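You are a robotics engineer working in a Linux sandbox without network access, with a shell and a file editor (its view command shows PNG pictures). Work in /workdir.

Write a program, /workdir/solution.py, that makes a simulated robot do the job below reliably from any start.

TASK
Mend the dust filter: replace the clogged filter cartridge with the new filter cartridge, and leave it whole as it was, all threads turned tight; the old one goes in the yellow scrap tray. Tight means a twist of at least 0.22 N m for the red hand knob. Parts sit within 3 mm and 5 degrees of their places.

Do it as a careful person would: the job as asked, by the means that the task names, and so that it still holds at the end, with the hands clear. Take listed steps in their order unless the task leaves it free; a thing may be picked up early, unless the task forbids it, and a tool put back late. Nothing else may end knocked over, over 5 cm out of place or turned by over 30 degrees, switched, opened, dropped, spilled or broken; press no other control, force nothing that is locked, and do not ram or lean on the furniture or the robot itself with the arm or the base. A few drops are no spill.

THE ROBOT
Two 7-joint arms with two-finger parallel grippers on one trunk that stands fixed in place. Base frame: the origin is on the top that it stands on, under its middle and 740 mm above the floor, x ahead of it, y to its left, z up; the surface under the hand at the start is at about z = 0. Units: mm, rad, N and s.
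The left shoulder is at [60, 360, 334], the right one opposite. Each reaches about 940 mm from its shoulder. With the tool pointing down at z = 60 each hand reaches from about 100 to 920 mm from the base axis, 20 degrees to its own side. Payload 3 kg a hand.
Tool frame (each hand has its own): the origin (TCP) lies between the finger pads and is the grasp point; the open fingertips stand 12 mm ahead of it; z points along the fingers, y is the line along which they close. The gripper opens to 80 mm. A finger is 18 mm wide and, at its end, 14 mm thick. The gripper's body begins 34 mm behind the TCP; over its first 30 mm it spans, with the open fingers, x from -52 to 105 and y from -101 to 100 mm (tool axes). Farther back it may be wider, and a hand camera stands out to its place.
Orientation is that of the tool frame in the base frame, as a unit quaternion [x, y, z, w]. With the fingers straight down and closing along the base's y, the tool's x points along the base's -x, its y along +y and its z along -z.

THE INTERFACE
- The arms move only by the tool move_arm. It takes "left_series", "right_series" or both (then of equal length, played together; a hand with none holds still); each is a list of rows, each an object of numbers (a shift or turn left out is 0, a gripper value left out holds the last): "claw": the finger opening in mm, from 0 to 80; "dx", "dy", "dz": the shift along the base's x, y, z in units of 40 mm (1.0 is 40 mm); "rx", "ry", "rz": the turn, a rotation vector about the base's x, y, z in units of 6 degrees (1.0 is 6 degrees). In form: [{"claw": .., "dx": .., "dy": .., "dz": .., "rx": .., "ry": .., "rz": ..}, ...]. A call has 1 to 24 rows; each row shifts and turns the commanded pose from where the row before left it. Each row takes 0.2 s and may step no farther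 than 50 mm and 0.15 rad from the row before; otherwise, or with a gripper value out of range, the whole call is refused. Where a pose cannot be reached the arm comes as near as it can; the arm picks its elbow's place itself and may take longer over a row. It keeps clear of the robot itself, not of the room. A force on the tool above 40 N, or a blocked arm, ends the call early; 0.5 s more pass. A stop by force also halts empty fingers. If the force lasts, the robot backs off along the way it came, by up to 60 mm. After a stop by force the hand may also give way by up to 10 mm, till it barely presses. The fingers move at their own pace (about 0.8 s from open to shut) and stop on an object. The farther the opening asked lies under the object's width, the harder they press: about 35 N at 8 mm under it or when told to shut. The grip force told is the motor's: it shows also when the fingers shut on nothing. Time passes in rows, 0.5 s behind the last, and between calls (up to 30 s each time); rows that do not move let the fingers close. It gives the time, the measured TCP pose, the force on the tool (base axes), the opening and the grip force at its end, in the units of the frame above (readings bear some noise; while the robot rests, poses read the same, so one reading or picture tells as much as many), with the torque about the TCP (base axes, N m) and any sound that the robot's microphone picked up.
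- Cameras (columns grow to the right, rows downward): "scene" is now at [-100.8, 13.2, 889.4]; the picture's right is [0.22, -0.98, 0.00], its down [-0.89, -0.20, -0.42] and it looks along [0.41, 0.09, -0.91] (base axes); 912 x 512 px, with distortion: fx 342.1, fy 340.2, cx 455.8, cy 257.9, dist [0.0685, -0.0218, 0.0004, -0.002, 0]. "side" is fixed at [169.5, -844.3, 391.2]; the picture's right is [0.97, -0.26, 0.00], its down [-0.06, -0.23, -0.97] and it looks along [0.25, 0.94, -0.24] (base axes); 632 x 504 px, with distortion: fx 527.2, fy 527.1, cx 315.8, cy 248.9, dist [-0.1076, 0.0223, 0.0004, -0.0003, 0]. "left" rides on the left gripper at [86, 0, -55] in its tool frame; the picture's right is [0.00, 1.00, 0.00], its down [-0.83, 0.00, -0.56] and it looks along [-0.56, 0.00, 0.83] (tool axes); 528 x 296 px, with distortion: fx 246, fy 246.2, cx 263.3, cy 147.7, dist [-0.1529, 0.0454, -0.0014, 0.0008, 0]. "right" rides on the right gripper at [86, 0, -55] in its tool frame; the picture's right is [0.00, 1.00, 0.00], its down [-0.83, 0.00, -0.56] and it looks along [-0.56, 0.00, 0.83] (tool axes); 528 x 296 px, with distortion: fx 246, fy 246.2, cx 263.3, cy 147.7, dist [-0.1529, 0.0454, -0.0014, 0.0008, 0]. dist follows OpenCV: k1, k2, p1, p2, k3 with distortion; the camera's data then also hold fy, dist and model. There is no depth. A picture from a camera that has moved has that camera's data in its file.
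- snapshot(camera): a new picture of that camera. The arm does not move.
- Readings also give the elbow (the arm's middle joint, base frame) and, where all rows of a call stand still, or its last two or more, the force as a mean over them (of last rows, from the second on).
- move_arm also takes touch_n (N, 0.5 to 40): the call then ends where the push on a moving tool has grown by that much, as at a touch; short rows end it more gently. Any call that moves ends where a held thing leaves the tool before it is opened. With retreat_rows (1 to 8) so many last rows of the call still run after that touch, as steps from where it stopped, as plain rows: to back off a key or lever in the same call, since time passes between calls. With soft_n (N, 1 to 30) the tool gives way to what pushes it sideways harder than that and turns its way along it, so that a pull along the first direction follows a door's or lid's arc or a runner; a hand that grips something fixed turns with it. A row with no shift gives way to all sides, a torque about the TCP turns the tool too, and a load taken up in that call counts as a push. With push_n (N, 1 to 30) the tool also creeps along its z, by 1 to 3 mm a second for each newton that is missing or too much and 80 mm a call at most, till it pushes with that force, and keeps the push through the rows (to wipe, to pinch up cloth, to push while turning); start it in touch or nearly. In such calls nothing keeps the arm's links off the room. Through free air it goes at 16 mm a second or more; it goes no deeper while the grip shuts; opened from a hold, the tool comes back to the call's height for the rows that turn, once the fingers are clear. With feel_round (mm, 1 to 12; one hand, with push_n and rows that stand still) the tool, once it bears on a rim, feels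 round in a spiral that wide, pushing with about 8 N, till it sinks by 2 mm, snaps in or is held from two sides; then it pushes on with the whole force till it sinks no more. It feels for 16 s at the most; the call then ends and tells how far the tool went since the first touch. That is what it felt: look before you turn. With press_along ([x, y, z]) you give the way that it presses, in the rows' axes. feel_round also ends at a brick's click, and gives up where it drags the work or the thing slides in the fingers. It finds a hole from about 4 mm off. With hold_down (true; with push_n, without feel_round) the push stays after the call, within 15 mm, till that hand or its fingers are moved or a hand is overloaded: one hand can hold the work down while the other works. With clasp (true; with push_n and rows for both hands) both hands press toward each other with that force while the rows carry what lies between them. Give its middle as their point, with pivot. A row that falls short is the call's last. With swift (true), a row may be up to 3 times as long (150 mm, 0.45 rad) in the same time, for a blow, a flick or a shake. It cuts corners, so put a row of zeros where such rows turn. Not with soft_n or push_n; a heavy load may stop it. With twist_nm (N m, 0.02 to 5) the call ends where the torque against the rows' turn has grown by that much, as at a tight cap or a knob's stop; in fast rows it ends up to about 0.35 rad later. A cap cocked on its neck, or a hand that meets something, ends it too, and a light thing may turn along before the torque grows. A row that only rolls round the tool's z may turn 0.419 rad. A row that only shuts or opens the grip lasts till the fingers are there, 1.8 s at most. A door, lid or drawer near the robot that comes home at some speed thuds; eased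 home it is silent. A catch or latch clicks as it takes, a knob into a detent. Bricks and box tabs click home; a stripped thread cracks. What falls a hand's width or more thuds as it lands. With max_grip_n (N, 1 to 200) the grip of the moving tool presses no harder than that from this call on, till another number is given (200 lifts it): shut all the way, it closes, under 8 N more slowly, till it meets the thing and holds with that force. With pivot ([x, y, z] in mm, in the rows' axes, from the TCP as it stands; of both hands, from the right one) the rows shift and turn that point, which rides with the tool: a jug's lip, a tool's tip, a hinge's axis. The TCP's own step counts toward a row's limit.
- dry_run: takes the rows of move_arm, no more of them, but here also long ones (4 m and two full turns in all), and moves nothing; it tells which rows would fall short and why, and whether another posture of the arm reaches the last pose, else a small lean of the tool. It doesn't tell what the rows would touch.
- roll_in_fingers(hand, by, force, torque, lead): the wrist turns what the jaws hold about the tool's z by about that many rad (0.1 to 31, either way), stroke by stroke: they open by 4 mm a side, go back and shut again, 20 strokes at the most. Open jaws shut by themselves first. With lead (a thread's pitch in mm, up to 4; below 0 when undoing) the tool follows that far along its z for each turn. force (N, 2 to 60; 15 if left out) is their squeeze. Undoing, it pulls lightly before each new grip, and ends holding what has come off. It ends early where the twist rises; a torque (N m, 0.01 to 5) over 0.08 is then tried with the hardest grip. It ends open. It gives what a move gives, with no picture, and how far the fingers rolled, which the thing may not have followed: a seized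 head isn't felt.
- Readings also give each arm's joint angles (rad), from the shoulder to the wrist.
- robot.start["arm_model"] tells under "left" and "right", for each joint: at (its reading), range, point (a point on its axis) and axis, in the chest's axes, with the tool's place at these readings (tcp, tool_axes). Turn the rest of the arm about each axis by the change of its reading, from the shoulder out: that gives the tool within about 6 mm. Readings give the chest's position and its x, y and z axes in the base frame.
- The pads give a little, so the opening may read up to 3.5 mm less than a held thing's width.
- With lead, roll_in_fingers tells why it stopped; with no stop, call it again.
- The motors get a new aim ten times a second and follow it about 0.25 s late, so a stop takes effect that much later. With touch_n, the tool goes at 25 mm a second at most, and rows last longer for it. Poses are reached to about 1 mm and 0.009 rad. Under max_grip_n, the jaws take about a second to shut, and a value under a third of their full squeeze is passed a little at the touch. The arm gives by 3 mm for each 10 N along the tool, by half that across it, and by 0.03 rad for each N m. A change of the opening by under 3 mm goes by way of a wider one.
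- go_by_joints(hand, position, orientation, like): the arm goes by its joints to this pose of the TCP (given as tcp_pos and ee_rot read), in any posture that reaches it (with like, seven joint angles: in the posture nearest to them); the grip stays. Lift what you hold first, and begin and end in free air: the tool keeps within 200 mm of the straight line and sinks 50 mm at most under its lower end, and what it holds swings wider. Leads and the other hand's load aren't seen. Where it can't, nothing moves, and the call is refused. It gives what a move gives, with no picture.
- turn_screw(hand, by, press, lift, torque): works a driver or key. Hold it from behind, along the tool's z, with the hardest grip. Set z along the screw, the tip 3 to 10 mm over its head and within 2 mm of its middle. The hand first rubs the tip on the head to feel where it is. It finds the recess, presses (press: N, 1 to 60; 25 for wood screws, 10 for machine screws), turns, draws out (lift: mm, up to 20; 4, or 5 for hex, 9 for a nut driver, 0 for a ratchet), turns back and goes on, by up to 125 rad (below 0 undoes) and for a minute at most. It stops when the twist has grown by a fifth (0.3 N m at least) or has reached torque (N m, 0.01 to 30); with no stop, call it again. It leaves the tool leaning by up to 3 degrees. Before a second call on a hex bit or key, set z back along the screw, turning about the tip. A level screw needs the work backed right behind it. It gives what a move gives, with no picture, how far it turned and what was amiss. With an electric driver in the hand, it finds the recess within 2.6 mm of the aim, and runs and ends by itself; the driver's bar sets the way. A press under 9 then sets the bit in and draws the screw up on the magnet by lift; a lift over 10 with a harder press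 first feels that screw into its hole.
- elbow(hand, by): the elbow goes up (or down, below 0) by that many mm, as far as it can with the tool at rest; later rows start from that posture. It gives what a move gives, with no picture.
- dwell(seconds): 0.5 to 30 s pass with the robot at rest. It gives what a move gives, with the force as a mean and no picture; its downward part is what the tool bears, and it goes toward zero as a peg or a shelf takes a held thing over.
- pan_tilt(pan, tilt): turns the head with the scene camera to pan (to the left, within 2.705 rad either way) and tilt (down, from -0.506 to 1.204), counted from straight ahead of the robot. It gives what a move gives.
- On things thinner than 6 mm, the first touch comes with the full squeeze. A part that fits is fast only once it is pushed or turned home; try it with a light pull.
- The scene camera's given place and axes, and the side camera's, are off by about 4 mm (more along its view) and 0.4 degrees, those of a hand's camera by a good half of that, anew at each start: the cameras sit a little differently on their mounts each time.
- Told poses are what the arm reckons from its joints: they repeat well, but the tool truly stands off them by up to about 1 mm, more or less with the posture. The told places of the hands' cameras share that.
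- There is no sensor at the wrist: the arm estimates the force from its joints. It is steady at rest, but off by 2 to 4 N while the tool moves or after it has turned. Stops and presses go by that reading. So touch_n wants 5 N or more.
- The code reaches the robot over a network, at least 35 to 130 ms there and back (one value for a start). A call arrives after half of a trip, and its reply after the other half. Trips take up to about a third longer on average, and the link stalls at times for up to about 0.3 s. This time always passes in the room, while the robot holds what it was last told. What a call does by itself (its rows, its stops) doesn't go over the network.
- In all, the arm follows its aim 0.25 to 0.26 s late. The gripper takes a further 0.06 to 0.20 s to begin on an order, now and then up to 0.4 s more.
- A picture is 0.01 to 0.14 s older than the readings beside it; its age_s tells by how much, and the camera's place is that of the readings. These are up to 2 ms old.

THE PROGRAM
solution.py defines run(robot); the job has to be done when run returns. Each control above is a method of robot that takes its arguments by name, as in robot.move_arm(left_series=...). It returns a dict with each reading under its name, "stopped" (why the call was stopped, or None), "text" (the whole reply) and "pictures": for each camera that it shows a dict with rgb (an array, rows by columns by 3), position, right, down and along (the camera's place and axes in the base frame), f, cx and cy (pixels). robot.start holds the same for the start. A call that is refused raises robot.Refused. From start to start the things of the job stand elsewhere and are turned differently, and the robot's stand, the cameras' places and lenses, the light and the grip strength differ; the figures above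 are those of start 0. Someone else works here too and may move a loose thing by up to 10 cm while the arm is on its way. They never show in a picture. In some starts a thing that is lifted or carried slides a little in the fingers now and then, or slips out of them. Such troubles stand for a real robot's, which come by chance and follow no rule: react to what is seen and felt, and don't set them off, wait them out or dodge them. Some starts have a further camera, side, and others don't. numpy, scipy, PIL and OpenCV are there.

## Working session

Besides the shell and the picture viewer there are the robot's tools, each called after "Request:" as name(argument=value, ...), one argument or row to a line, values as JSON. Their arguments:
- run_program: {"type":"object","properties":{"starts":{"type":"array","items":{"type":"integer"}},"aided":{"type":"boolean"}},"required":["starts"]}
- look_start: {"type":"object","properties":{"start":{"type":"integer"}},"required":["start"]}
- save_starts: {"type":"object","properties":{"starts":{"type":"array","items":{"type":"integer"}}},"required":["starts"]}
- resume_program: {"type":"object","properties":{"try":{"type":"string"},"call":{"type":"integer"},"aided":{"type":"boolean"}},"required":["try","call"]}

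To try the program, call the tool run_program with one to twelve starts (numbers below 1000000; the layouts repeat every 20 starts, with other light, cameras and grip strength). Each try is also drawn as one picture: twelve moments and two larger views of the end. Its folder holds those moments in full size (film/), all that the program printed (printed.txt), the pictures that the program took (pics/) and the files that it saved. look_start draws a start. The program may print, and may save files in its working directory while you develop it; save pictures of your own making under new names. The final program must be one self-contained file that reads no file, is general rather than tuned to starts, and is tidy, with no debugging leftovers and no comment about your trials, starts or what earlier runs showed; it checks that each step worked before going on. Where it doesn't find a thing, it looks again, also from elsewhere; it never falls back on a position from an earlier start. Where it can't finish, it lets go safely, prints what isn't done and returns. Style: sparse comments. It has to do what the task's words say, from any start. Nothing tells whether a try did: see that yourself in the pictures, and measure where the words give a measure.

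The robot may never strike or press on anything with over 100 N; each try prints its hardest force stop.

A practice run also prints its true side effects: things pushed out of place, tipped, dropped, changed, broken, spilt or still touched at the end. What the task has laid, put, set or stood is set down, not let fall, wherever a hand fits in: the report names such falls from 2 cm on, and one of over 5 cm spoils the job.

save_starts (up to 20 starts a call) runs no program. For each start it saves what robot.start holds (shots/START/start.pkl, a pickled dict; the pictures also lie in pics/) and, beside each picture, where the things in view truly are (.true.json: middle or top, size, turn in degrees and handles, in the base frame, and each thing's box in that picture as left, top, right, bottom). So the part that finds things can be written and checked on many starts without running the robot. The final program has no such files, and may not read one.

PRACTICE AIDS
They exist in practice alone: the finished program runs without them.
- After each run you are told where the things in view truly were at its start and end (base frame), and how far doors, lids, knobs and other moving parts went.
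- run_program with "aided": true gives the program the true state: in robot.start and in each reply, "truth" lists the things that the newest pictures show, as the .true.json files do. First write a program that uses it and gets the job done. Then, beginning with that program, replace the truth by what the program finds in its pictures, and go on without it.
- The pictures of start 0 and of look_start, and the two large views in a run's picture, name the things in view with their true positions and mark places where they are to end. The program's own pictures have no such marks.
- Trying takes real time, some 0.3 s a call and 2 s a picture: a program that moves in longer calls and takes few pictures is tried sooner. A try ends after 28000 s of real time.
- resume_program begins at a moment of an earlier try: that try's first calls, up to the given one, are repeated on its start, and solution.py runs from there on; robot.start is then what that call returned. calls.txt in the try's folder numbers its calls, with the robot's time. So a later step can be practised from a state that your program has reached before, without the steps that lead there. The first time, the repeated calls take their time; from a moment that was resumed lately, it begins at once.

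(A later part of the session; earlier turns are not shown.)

Request:
run_program(
  starts=[224,225,226,227,228,229,230,231,232,233,234,235],
)

```text
start 224: the program ran to its end; ended at 444 s after 248 calls; force stops 0; side effects: none; picture: runs/046_start224/film.png
truly, at the start (base frame, mm): new filter cartridge middle [247.0, -203.0, 38.0], turned 90.0 degrees; filter bowl middle [277.0, 12.0, 94.0], turned -90.0 degrees; red hand knob middle [277.0, 11.0, 160.0], turned -90.0 degrees; clogged filter cartridge middle [277.0, 12.0, 78.0], turned -90.0 degrees; tray top [127.0, 155.0, 4.0], turned -95.0 degrees; leaflet middle [550.0, 111.0, 133.0], turned -93.0 degrees
truly, at the end (base frame, mm): new filter cartridge middle [277.0, 12.0, 78.0], turned 90.0 degrees; filter bowl middle [277.0, 12.0, 94.0], turned -90.0 degrees; red hand knob middle [276.0, 13.0, 160.0], turned 125.0 degrees; clogged filter cartridge middle [127.0, 154.0, 42.0], turned -90.0 degrees; tray top [127.0, 155.0, 4.0], turned -95.0 degrees
The knob is tight: it bore 0.45 N m.
The filter is mended.

start 225: the program ran to its end; ended at 445 s after 253 calls; force stops 0; side effects: none; picture: runs/046_start225/film.png
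truly, at the start (base frame, mm): new filter cartridge middle [208.0, -281.0, 38.0], turned 143.0 degrees; filter bowl middle [327.0, -88.0, 94.0], turned -90.0 degrees; red hand knob middle [327.0, -89.0, 160.0], turned -90.0 degrees; clogged filter cartridge middle [327.0, -88.0, 78.0], turned -90.0 degrees; tray top [249.0, 175.0, 4.0], turned -118.0 degrees; leaflet middle [577.0, -199.0, 133.0], turned -91.0 degrees
truly, at the end (base frame, mm): new filter cartridge middle [327.0, -88.0, 78.0], turned 143.0 degrees; filter bowl middle [326.0, -88.0, 94.0], turned -90.0 degrees; red hand knob middle [328.0, -87.0, 160.0], turned 37.0 degrees; clogged filter cartridge middle [249.0, 178.0, 42.0], turned -90.0 degrees; tray top [249.0, 175.0, 4.0], turned -118.0 degrees; leaflet middle [577.0, -199.0, 133.0], turned -91.0 degrees; yellow scrap tray middle [249.0, 175.0, 18.0], turned -118.0 degrees
The knob is tight: it bore 0.71 N m.
The filter is mended.

start 226: the program ran to its end; ended at 509 s after 296 calls; force stops 0; side effects: none; picture: runs/046_start226/film.png
truly, at the start (base frame, mm): new filter cartridge middle [243.0, -328.0, 38.0], turned -129.0 degrees; filter bowl middle [277.0, -38.0, 94.0], turned -90.0 degrees; red hand knob middle [277.0, -39.0, 160.0], turned -90.0 degrees; clogged filter cartridge middle [277.0, -38.0, 78.0], turned -90.0 degrees; tray top [292.0, 247.0, 4.0], turned -88.0 degrees; leaflet middle [552.0, -62.0, 133.0], turned -91.0 degrees
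truly, at the end (base frame, mm): new filter cartridge middle [277.0, -38.0, 78.0], turned -104.0 degrees; filter bowl middle [278.0, -38.0, 94.0], turned -85.0 degrees; red hand knob middle [276.0, -38.0, 160.0], turned 156.0 degrees; clogged filter cartridge middle [292.0, 247.0, 42.0], turned -100.0 degrees; tray top [292.0, 247.0, 4.0], turned -88.0 degrees; yellow scrap tray middle [292.0, 247.0, 18.0], turned -88.0 degrees
Trying again: the new cartridge slid in the fingers.
The knob is tight: it bore 0.51 N m.
The filter is mended.

start 227: the program ran to its end; ended at 518 s after 300 calls; force stops 0; side effects: none; picture: runs/046_start227/film.png
truly, at the start (base frame, mm): new filter cartridge middle [314.0, -463.0, 38.0], turned -164.0 degrees; filter bowl middle [327.0, -88.0, 94.0], turned -90.0 degrees; red hand knob middle [327.0, -89.0, 160.0], turned -90.0 degrees; clogged filter cartridge middle [327.0, -88.0, 78.0], turned -90.0 degrees; tray top [238.0, 159.0, 4.0], turned -67.0 degrees; leaflet middle [596.0, -63.0, 133.0], turned -87.0 degrees
truly, at the end (base frame, mm): new filter cartridge middle [327.0, -88.0, 78.0], turned -164.0 degrees; filter bowl middle [327.0, -87.0, 94.0], turned -88.0 degrees; red hand knob middle [326.0, -88.0, 160.0], turned -175.0 degrees; clogged filter cartridge middle [242.0, 162.0, 42.0], turned -100.0 degrees; tray top [238.0, 159.0, 4.0], turned -68.0 degrees
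Trying again: the bowl slipped out of the fingers.
Trying again: the fingers missed the bowl.
The knob is tight: it bore 0.50 N m.
The filter is mended.

start 228: the program ran to its end; ended at 417 s after 249 calls; force stops 0; side effects: none; picture: runs/046_start228/film.png
truly, at the start (base frame, mm): new filter cartridge middle [190.0, -194.0, 38.0], turned 104.0 degrees; filter bowl middle [327.0, 112.0, 94.0], turned -90.0 degrees; red hand knob middle [327.0, 111.0, 160.0], turned -90.0 degrees; clogged filter cartridge middle [327.0, 112.0, 78.0], turned -90.0 degrees; tray top [329.0, 418.0, 4.0], turned -68.0 degrees; leaflet middle [607.0, 169.0, 133.0], turned -89.0 degrees; yellow scrap tray middle [329.0, 418.0, 18.0], turned -68.0 degrees
truly, at the end (base frame, mm): new filter cartridge middle [327.0, 112.0, 78.0], turned 75.0 degrees; filter bowl middle [328.0, 112.0, 94.0], turned -90.0 degrees; red hand knob middle [326.0, 111.0, 160.0], turned -131.0 degrees; clogged filter cartridge middle [331.0, 417.0, 42.0], turned -90.0 degrees; tray top [329.0, 418.0, 4.0], turned -68.0 degrees; yellow scrap tray middle [329.0, 418.0, 18.0], turned -68.0 degrees
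The knob is tight: it bore 0.57 N m.
The filter is mended.

start 229: the program ran to its end; ended at 565 s after 320 calls; force stops 0; side effects: none; picture: runs/046_start229/film.png
truly, at the start (base frame, mm): new filter cartridge middle [337.0, -219.0, 38.0], turned -62.0 degrees; filter bowl middle [327.0, 12.0, 94.0], turned -90.0 degrees; red hand knob middle [327.0, 11.0, 160.0], turned -90.0 degrees; clogged filter cartridge middle [327.0, 12.0, 78.0], turned -90.0 degrees; tray top [219.0, 235.0, 4.0], turned -128.0 degrees; leaflet middle [588.0, -43.0, 133.0], turned -98.0 degrees
truly, at the end (base frame, mm): new filter cartridge middle [327.0, 11.0, 78.0], turned -64.0 degrees; filter bowl middle [327.0, 12.0, 94.0], turned -90.0 degrees; red hand knob middle [328.0, 12.0, 160.0], turned 15.0 degrees; clogged filter cartridge middle [220.0, 235.0, 42.0], turned -90.0 degrees; tray top [219.0, 235.0, 4.0], turned -128.0 degrees; yellow scrap tray middle [219.0, 235.0, 18.0], turned -128.0 degrees
Trying again: the knob slipped out of the fingers.
Trying again: the knob slipped out of the fingers.
The knob is tight: it bore 0.64 N m.
The filter is mended.

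start 230: the program ran to its end; ended at 625 s after 355 calls; force stops 0; side effects: none; picture: runs/046_start230/film.png
truly, at the start (base frame, mm): new filter cartridge middle [97.0, -99.0, 38.0], turned 117.0 degrees; filter bowl middle [227.0, -38.0, 94.0], turned -90.0 degrees; red hand knob middle [227.0, -39.0, 160.0], turned -90.0 degrees; clogged filter cartridge middle [227.0, -38.0, 78.0], turned -90.0 degrees; tray top [296.0, 261.0, 4.0], turned -75.0 degrees; leaflet middle [495.0, -80.0, 133.0], turned -89.0 degrees
truly, at the end (base frame, mm): new filter cartridge middle [227.0, -37.0, 78.0], turned 120.0 degrees; filter bowl middle [228.0, -38.0, 94.0], turned -89.0 degrees; red hand knob middle [228.0, -38.0, 160.0], turned -17.0 degrees; clogged filter cartridge middle [293.0, 267.0, 42.0], turned -46.0 degrees; tray top [296.0, 261.0, 4.0], turned -75.0 degrees; yellow scrap tray middle [296.0, 261.0, 18.0], turned -75.0 degrees
Trying again: the knob slipped out of the fingers.
Trying again: the knob does not stand upright yet.
The knob is tight: it bore 0.50 N m.
The filter is mended.

start 231: the program ran to its end; ended at 462 s after 274 calls; force stops 0; side effects: none; picture: runs/046_start231/film.png
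truly, at the start (base frame, mm): new filter cartridge middle [256.0, -353.0, 38.0], turned -157.0 degrees; filter bowl middle [327.0, -38.0, 94.0], turned -90.0 degrees; red hand knob middle [327.0, -39.0, 160.0], turned -90.0 degrees; clogged filter cartridge middle [327.0, -38.0, 78.0], turned -90.0 degrees; tray top [362.0, 262.0, 4.0], turned -121.0 degrees; leaflet middle [600.0, 9.0, 133.0], turned -91.0 degrees
truly, at the end (base frame, mm): new filter cartridge middle [327.0, -38.0, 78.0], turned -147.0 degrees; filter bowl middle [326.0, -39.0, 94.0], turned -88.0 degrees; red hand knob middle [326.0, -39.0, 160.0], turned -136.0 degrees; clogged filter cartridge middle [364.0, 263.0, 42.0], turned -90.0 degrees; tray top [362.0, 263.0, 4.0], turned -121.0 degrees; yellow scrap tray middle [362.0, 263.0, 18.0], turned -121.0 degrees
Trying again: the bowl is not as it was left.
The knob is tight: it bore 0.60 N m.
The filter is mended.

start 232: the program ran to its end; ended at 453 s after 251 calls; force stops 0; side effects: none; picture: runs/046_start232/film.png
truly, at the start (base frame, mm): new filter cartridge middle [43.0, -160.0, 38.0], turned 171.0 degrees; filter bowl middle [327.0, -88.0, 94.0], turned -90.0 degrees; red hand knob middle [327.0, -89.0, 160.0], turned -90.0 degrees; clogged filter cartridge middle [327.0, -88.0, 78.0], turned -90.0 degrees; tray top [246.0, 157.0, 4.0], turned -60.0 degrees; leaflet middle [583.0, -216.0, 133.0], turned -94.0 degrees
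truly, at the end (base frame, mm): new filter cartridge middle [328.0, -88.0, 78.0], turned 172.0 degrees; filter bowl middle [327.0, -87.0, 94.0], turned -90.0 degrees; red hand knob middle [327.0, -87.0, 160.0], turned 86.0 degrees; clogged filter cartridge middle [248.0, 160.0, 42.0], turned -90.0 degrees; tray top [246.0, 157.0, 4.0], turned -60.0 degrees; leaflet middle [583.0, -216.0, 133.0], turned -94.0 degrees
The knob is tight: it bore 0.46 N m.
The filter is mended.

start 233: the program ran to its end; ended at 511 s after 301 calls; force stops 0; side effects: none; picture: runs/046_start233/film.png
truly, at the start (base frame, mm): new filter cartridge middle [265.0, -215.0, 38.0], turned 87.0 degrees; filter bowl middle [327.0, -88.0, 94.0], turned -90.0 degrees; red hand knob middle [327.0, -89.0, 160.0], turned -90.0 degrees; clogged filter cartridge middle [327.0, -88.0, 78.0], turned -90.0 degrees; tray top [232.0, 179.0, 4.0], turned -83.0 degrees; leaflet middle [614.0, -76.0, 133.0], turned -89.0 degrees
truly, at the end (base frame, mm): new filter cartridge middle [327.0, -88.0, 78.0], turned 96.0 degrees; filter bowl middle [327.0, -89.0, 94.0], turned -89.0 degrees; red hand knob middle [326.0, -89.0, 160.0], turned -131.0 degrees; clogged filter cartridge middle [233.0, 178.0, 42.0], turned -115.0 degrees; tray top [232.0, 179.0, 4.0], turned -83.0 degrees
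Trying again: the clogged cartridge slipped out of the fingers.
Trying again: the fingers missed the bowl.
The knob is tight: it bore 0.43 N m.
The filter is mended.

start 234: the program ran to its end; ended at 635 s after 379 calls; force stops 0; side effects: none; picture: runs/046_start234/film.png
truly, at the start (base frame, mm): new filter cartridge middle [129.0, -172.0, 38.0], turned -140.0 degrees; filter bowl middle [277.0, -88.0, 94.0], turned -90.0 degrees; red hand knob middle [277.0, -89.0, 160.0], turned -90.0 degrees; clogged filter cartridge middle [277.0, -88.0, 78.0], turned -90.0 degrees; tray top [134.0, 102.0, 4.0], turned -86.0 degrees; leaflet middle [549.0, -112.0, 133.0], turned -89.0 degrees
truly, at the end (base frame, mm): new filter cartridge middle [277.0, -89.0, 78.0], turned -140.0 degrees; filter bowl middle [277.0, -89.0, 94.0], turned -90.0 degrees; red hand knob middle [278.0, -89.0, 160.0], turned -25.0 degrees; clogged filter cartridge middle [131.0, 102.0, 42.0], turned -100.0 degrees; tray top [134.0, 102.0, 4.0], turned -86.0 degrees
Trying again: the knob slipped out of the fingers.
Trying again: the knob does not stand upright yet.
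Trying again: the knob does not stand upright yet.
The knob is tight: it bore 0.56 N m.
The filter is mended.

start 235: the program ran to its end; ended at 429 s after 246 calls; force stops 0; side effects: none; picture: runs/046_start235/film.png
truly, at the start (base frame, mm): new filter cartridge middle [321.0, -315.0, 38.0], turned 29.0 degrees; filter bowl middle [327.0, 12.0, 94.0], turned -90.0 degrees; red hand knob middle [327.0, 11.0, 160.0], turned -90.0 degrees; clogged filter cartridge middle [327.0, 12.0, 78.0], turned -90.0 degrees; tray top [379.0, 308.0, 4.0], turned -59.0 degrees; leaflet middle [605.0, 40.0, 133.0], turned -86.0 degrees
truly, at the end (base frame, mm): new filter cartridge middle [327.0, 12.0, 78.0], turned 49.0 degrees; filter bowl middle [327.0, 13.0, 94.0], turned -90.0 degrees; red hand knob middle [326.0, 11.0, 160.0], turned -135.0 degrees; clogged filter cartridge middle [379.0, 308.0, 42.0], turned -81.0 degrees; tray top [379.0, 308.0, 4.0], turned -59.0 degrees; yellow scrap tray middle [379.0, 308.0, 18.0], turned -59.0 degrees
The knob is tight: it bore 0.53 N m.
The filter is mended.
```

```bash
cd /workdir; cmp solution.py dev/final_1015.py && cmp solution.py runs/046_start235/solution.py && echo "final in place"
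grep -c "DBG\|truth\|open(" solution.py; for d in runs/042_* runs/046_*; do echo "$(basename $d): $(grep -h 'Trying' $d/printed.txt | sed 's/Trying again: //' | tr '\n' ' ')"; done | grep ": ."; cat runs/042_*/printed.txt runs/046_*/printed.txt | grep -o "bore [0-9.]*" | sort | sed -n '1p;$p'; python3 - <<'E'
import cv2,numpy as np
ims=[]
for s in range(224,236):
    im=cv2.imread(f'/workdir/runs/046_start{s}/film.png')[620:980]
    im=cv2.resize(im,None,fx=0.62,fy=0.62,interpolation=cv2.INTER_AREA); cv2.putText(im,str(s),(5,18),0,0.6,(0,255,255),2); ims.append(im)
cv2.imwrite('/workdir/v/ends046.png',np.vstack([np.hstack(ims[i:i+2]) for i in range(0,12,2)]))
E
```

```text
final in place
0
042_start217: the bowl slipped out of the fingers. 
042_start220: the bowl slipped out of the fingers. 
042_start222: the knob is not as it was left. 
046_start226: the new cartridge slid in the fingers. 
046_start227: the bowl slipped out of the fingers. the fingers missed the bowl. 
046_start229: the knob slipped out of the fingers. the knob slipped out of the fingers. 
046_start230: the knob slipped out of the fingers. the knob does not stand upright yet. 
046_start231: the bowl is not as it was left. 
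046_start233: the clogged cartridge slipped out of the fingers. the fingers missed the bowl. 
046_start234: the knob slipped out of the fingers. the knob does not stand upright yet. the knob does not stand upright yet. 
bore 0.37
bore 0.71
```

View /workdir/v/ends046.png

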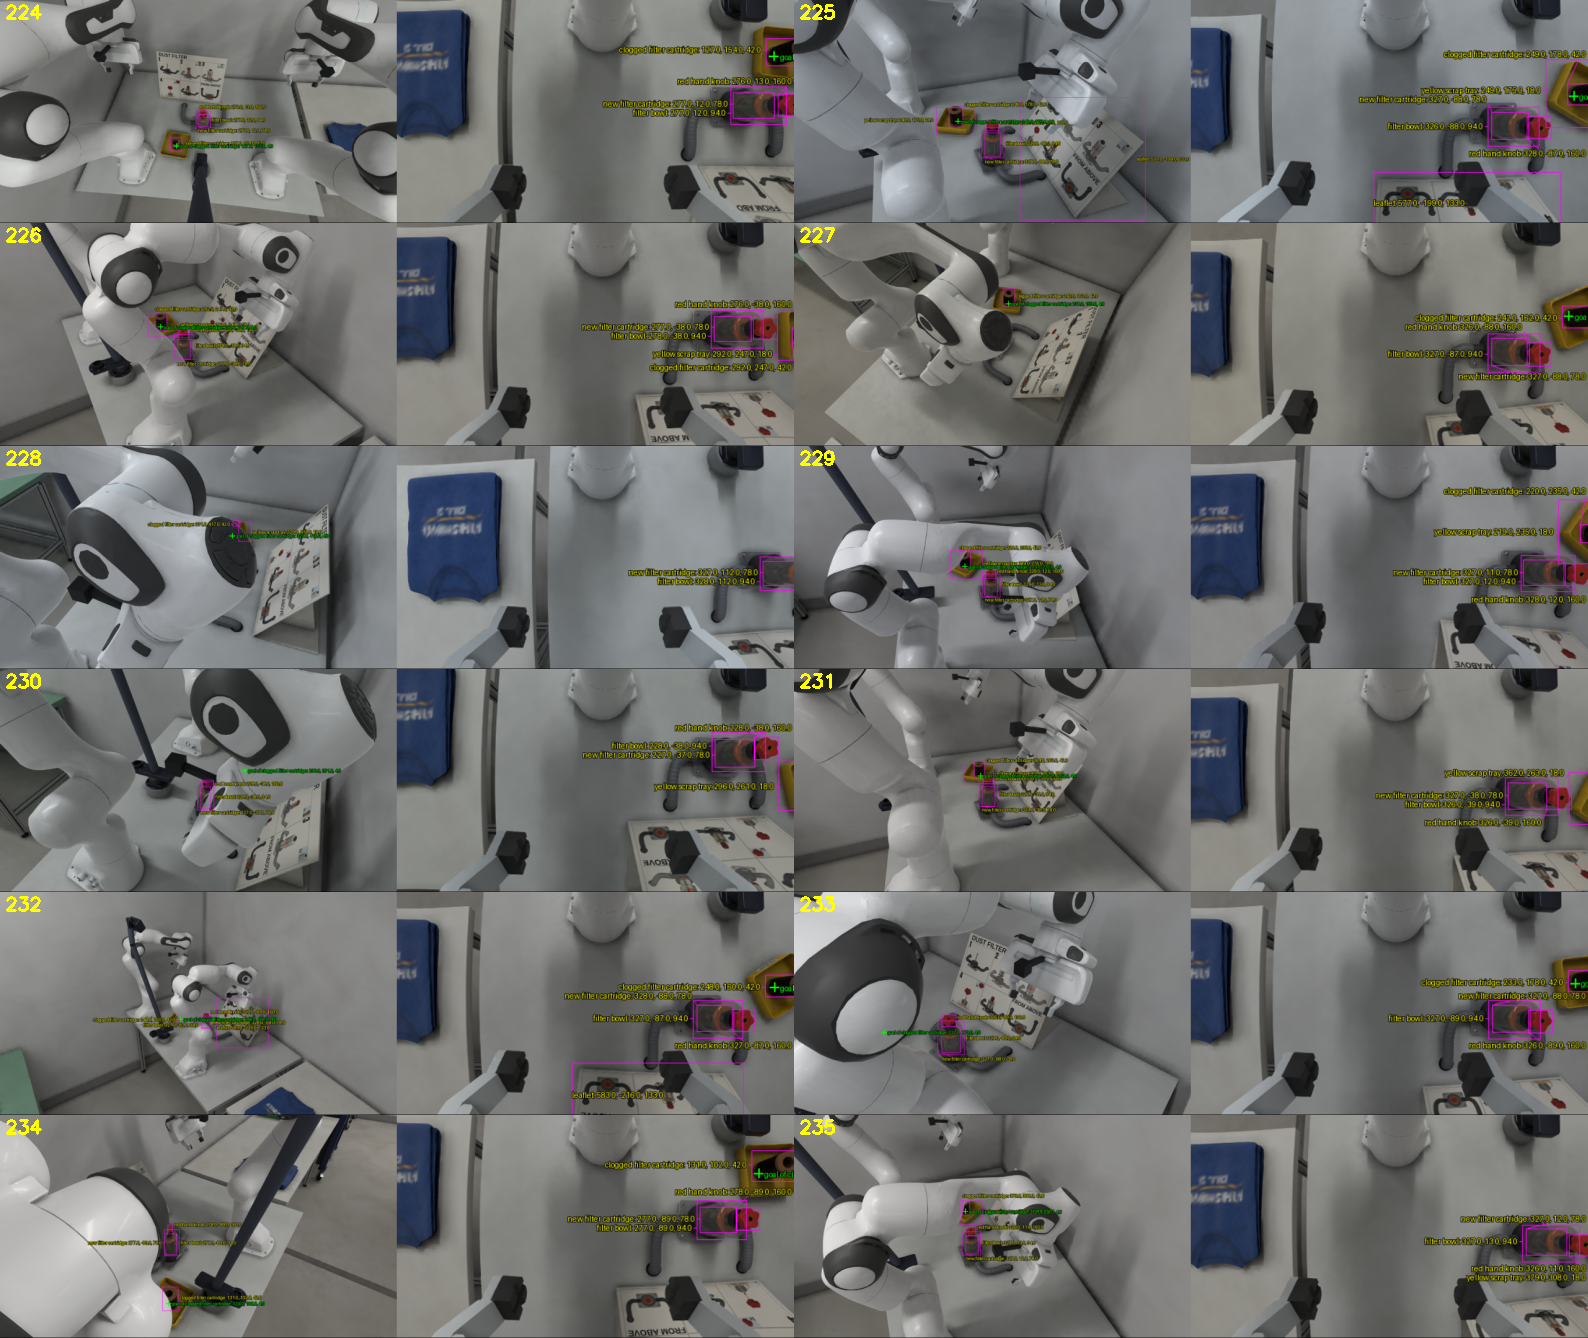

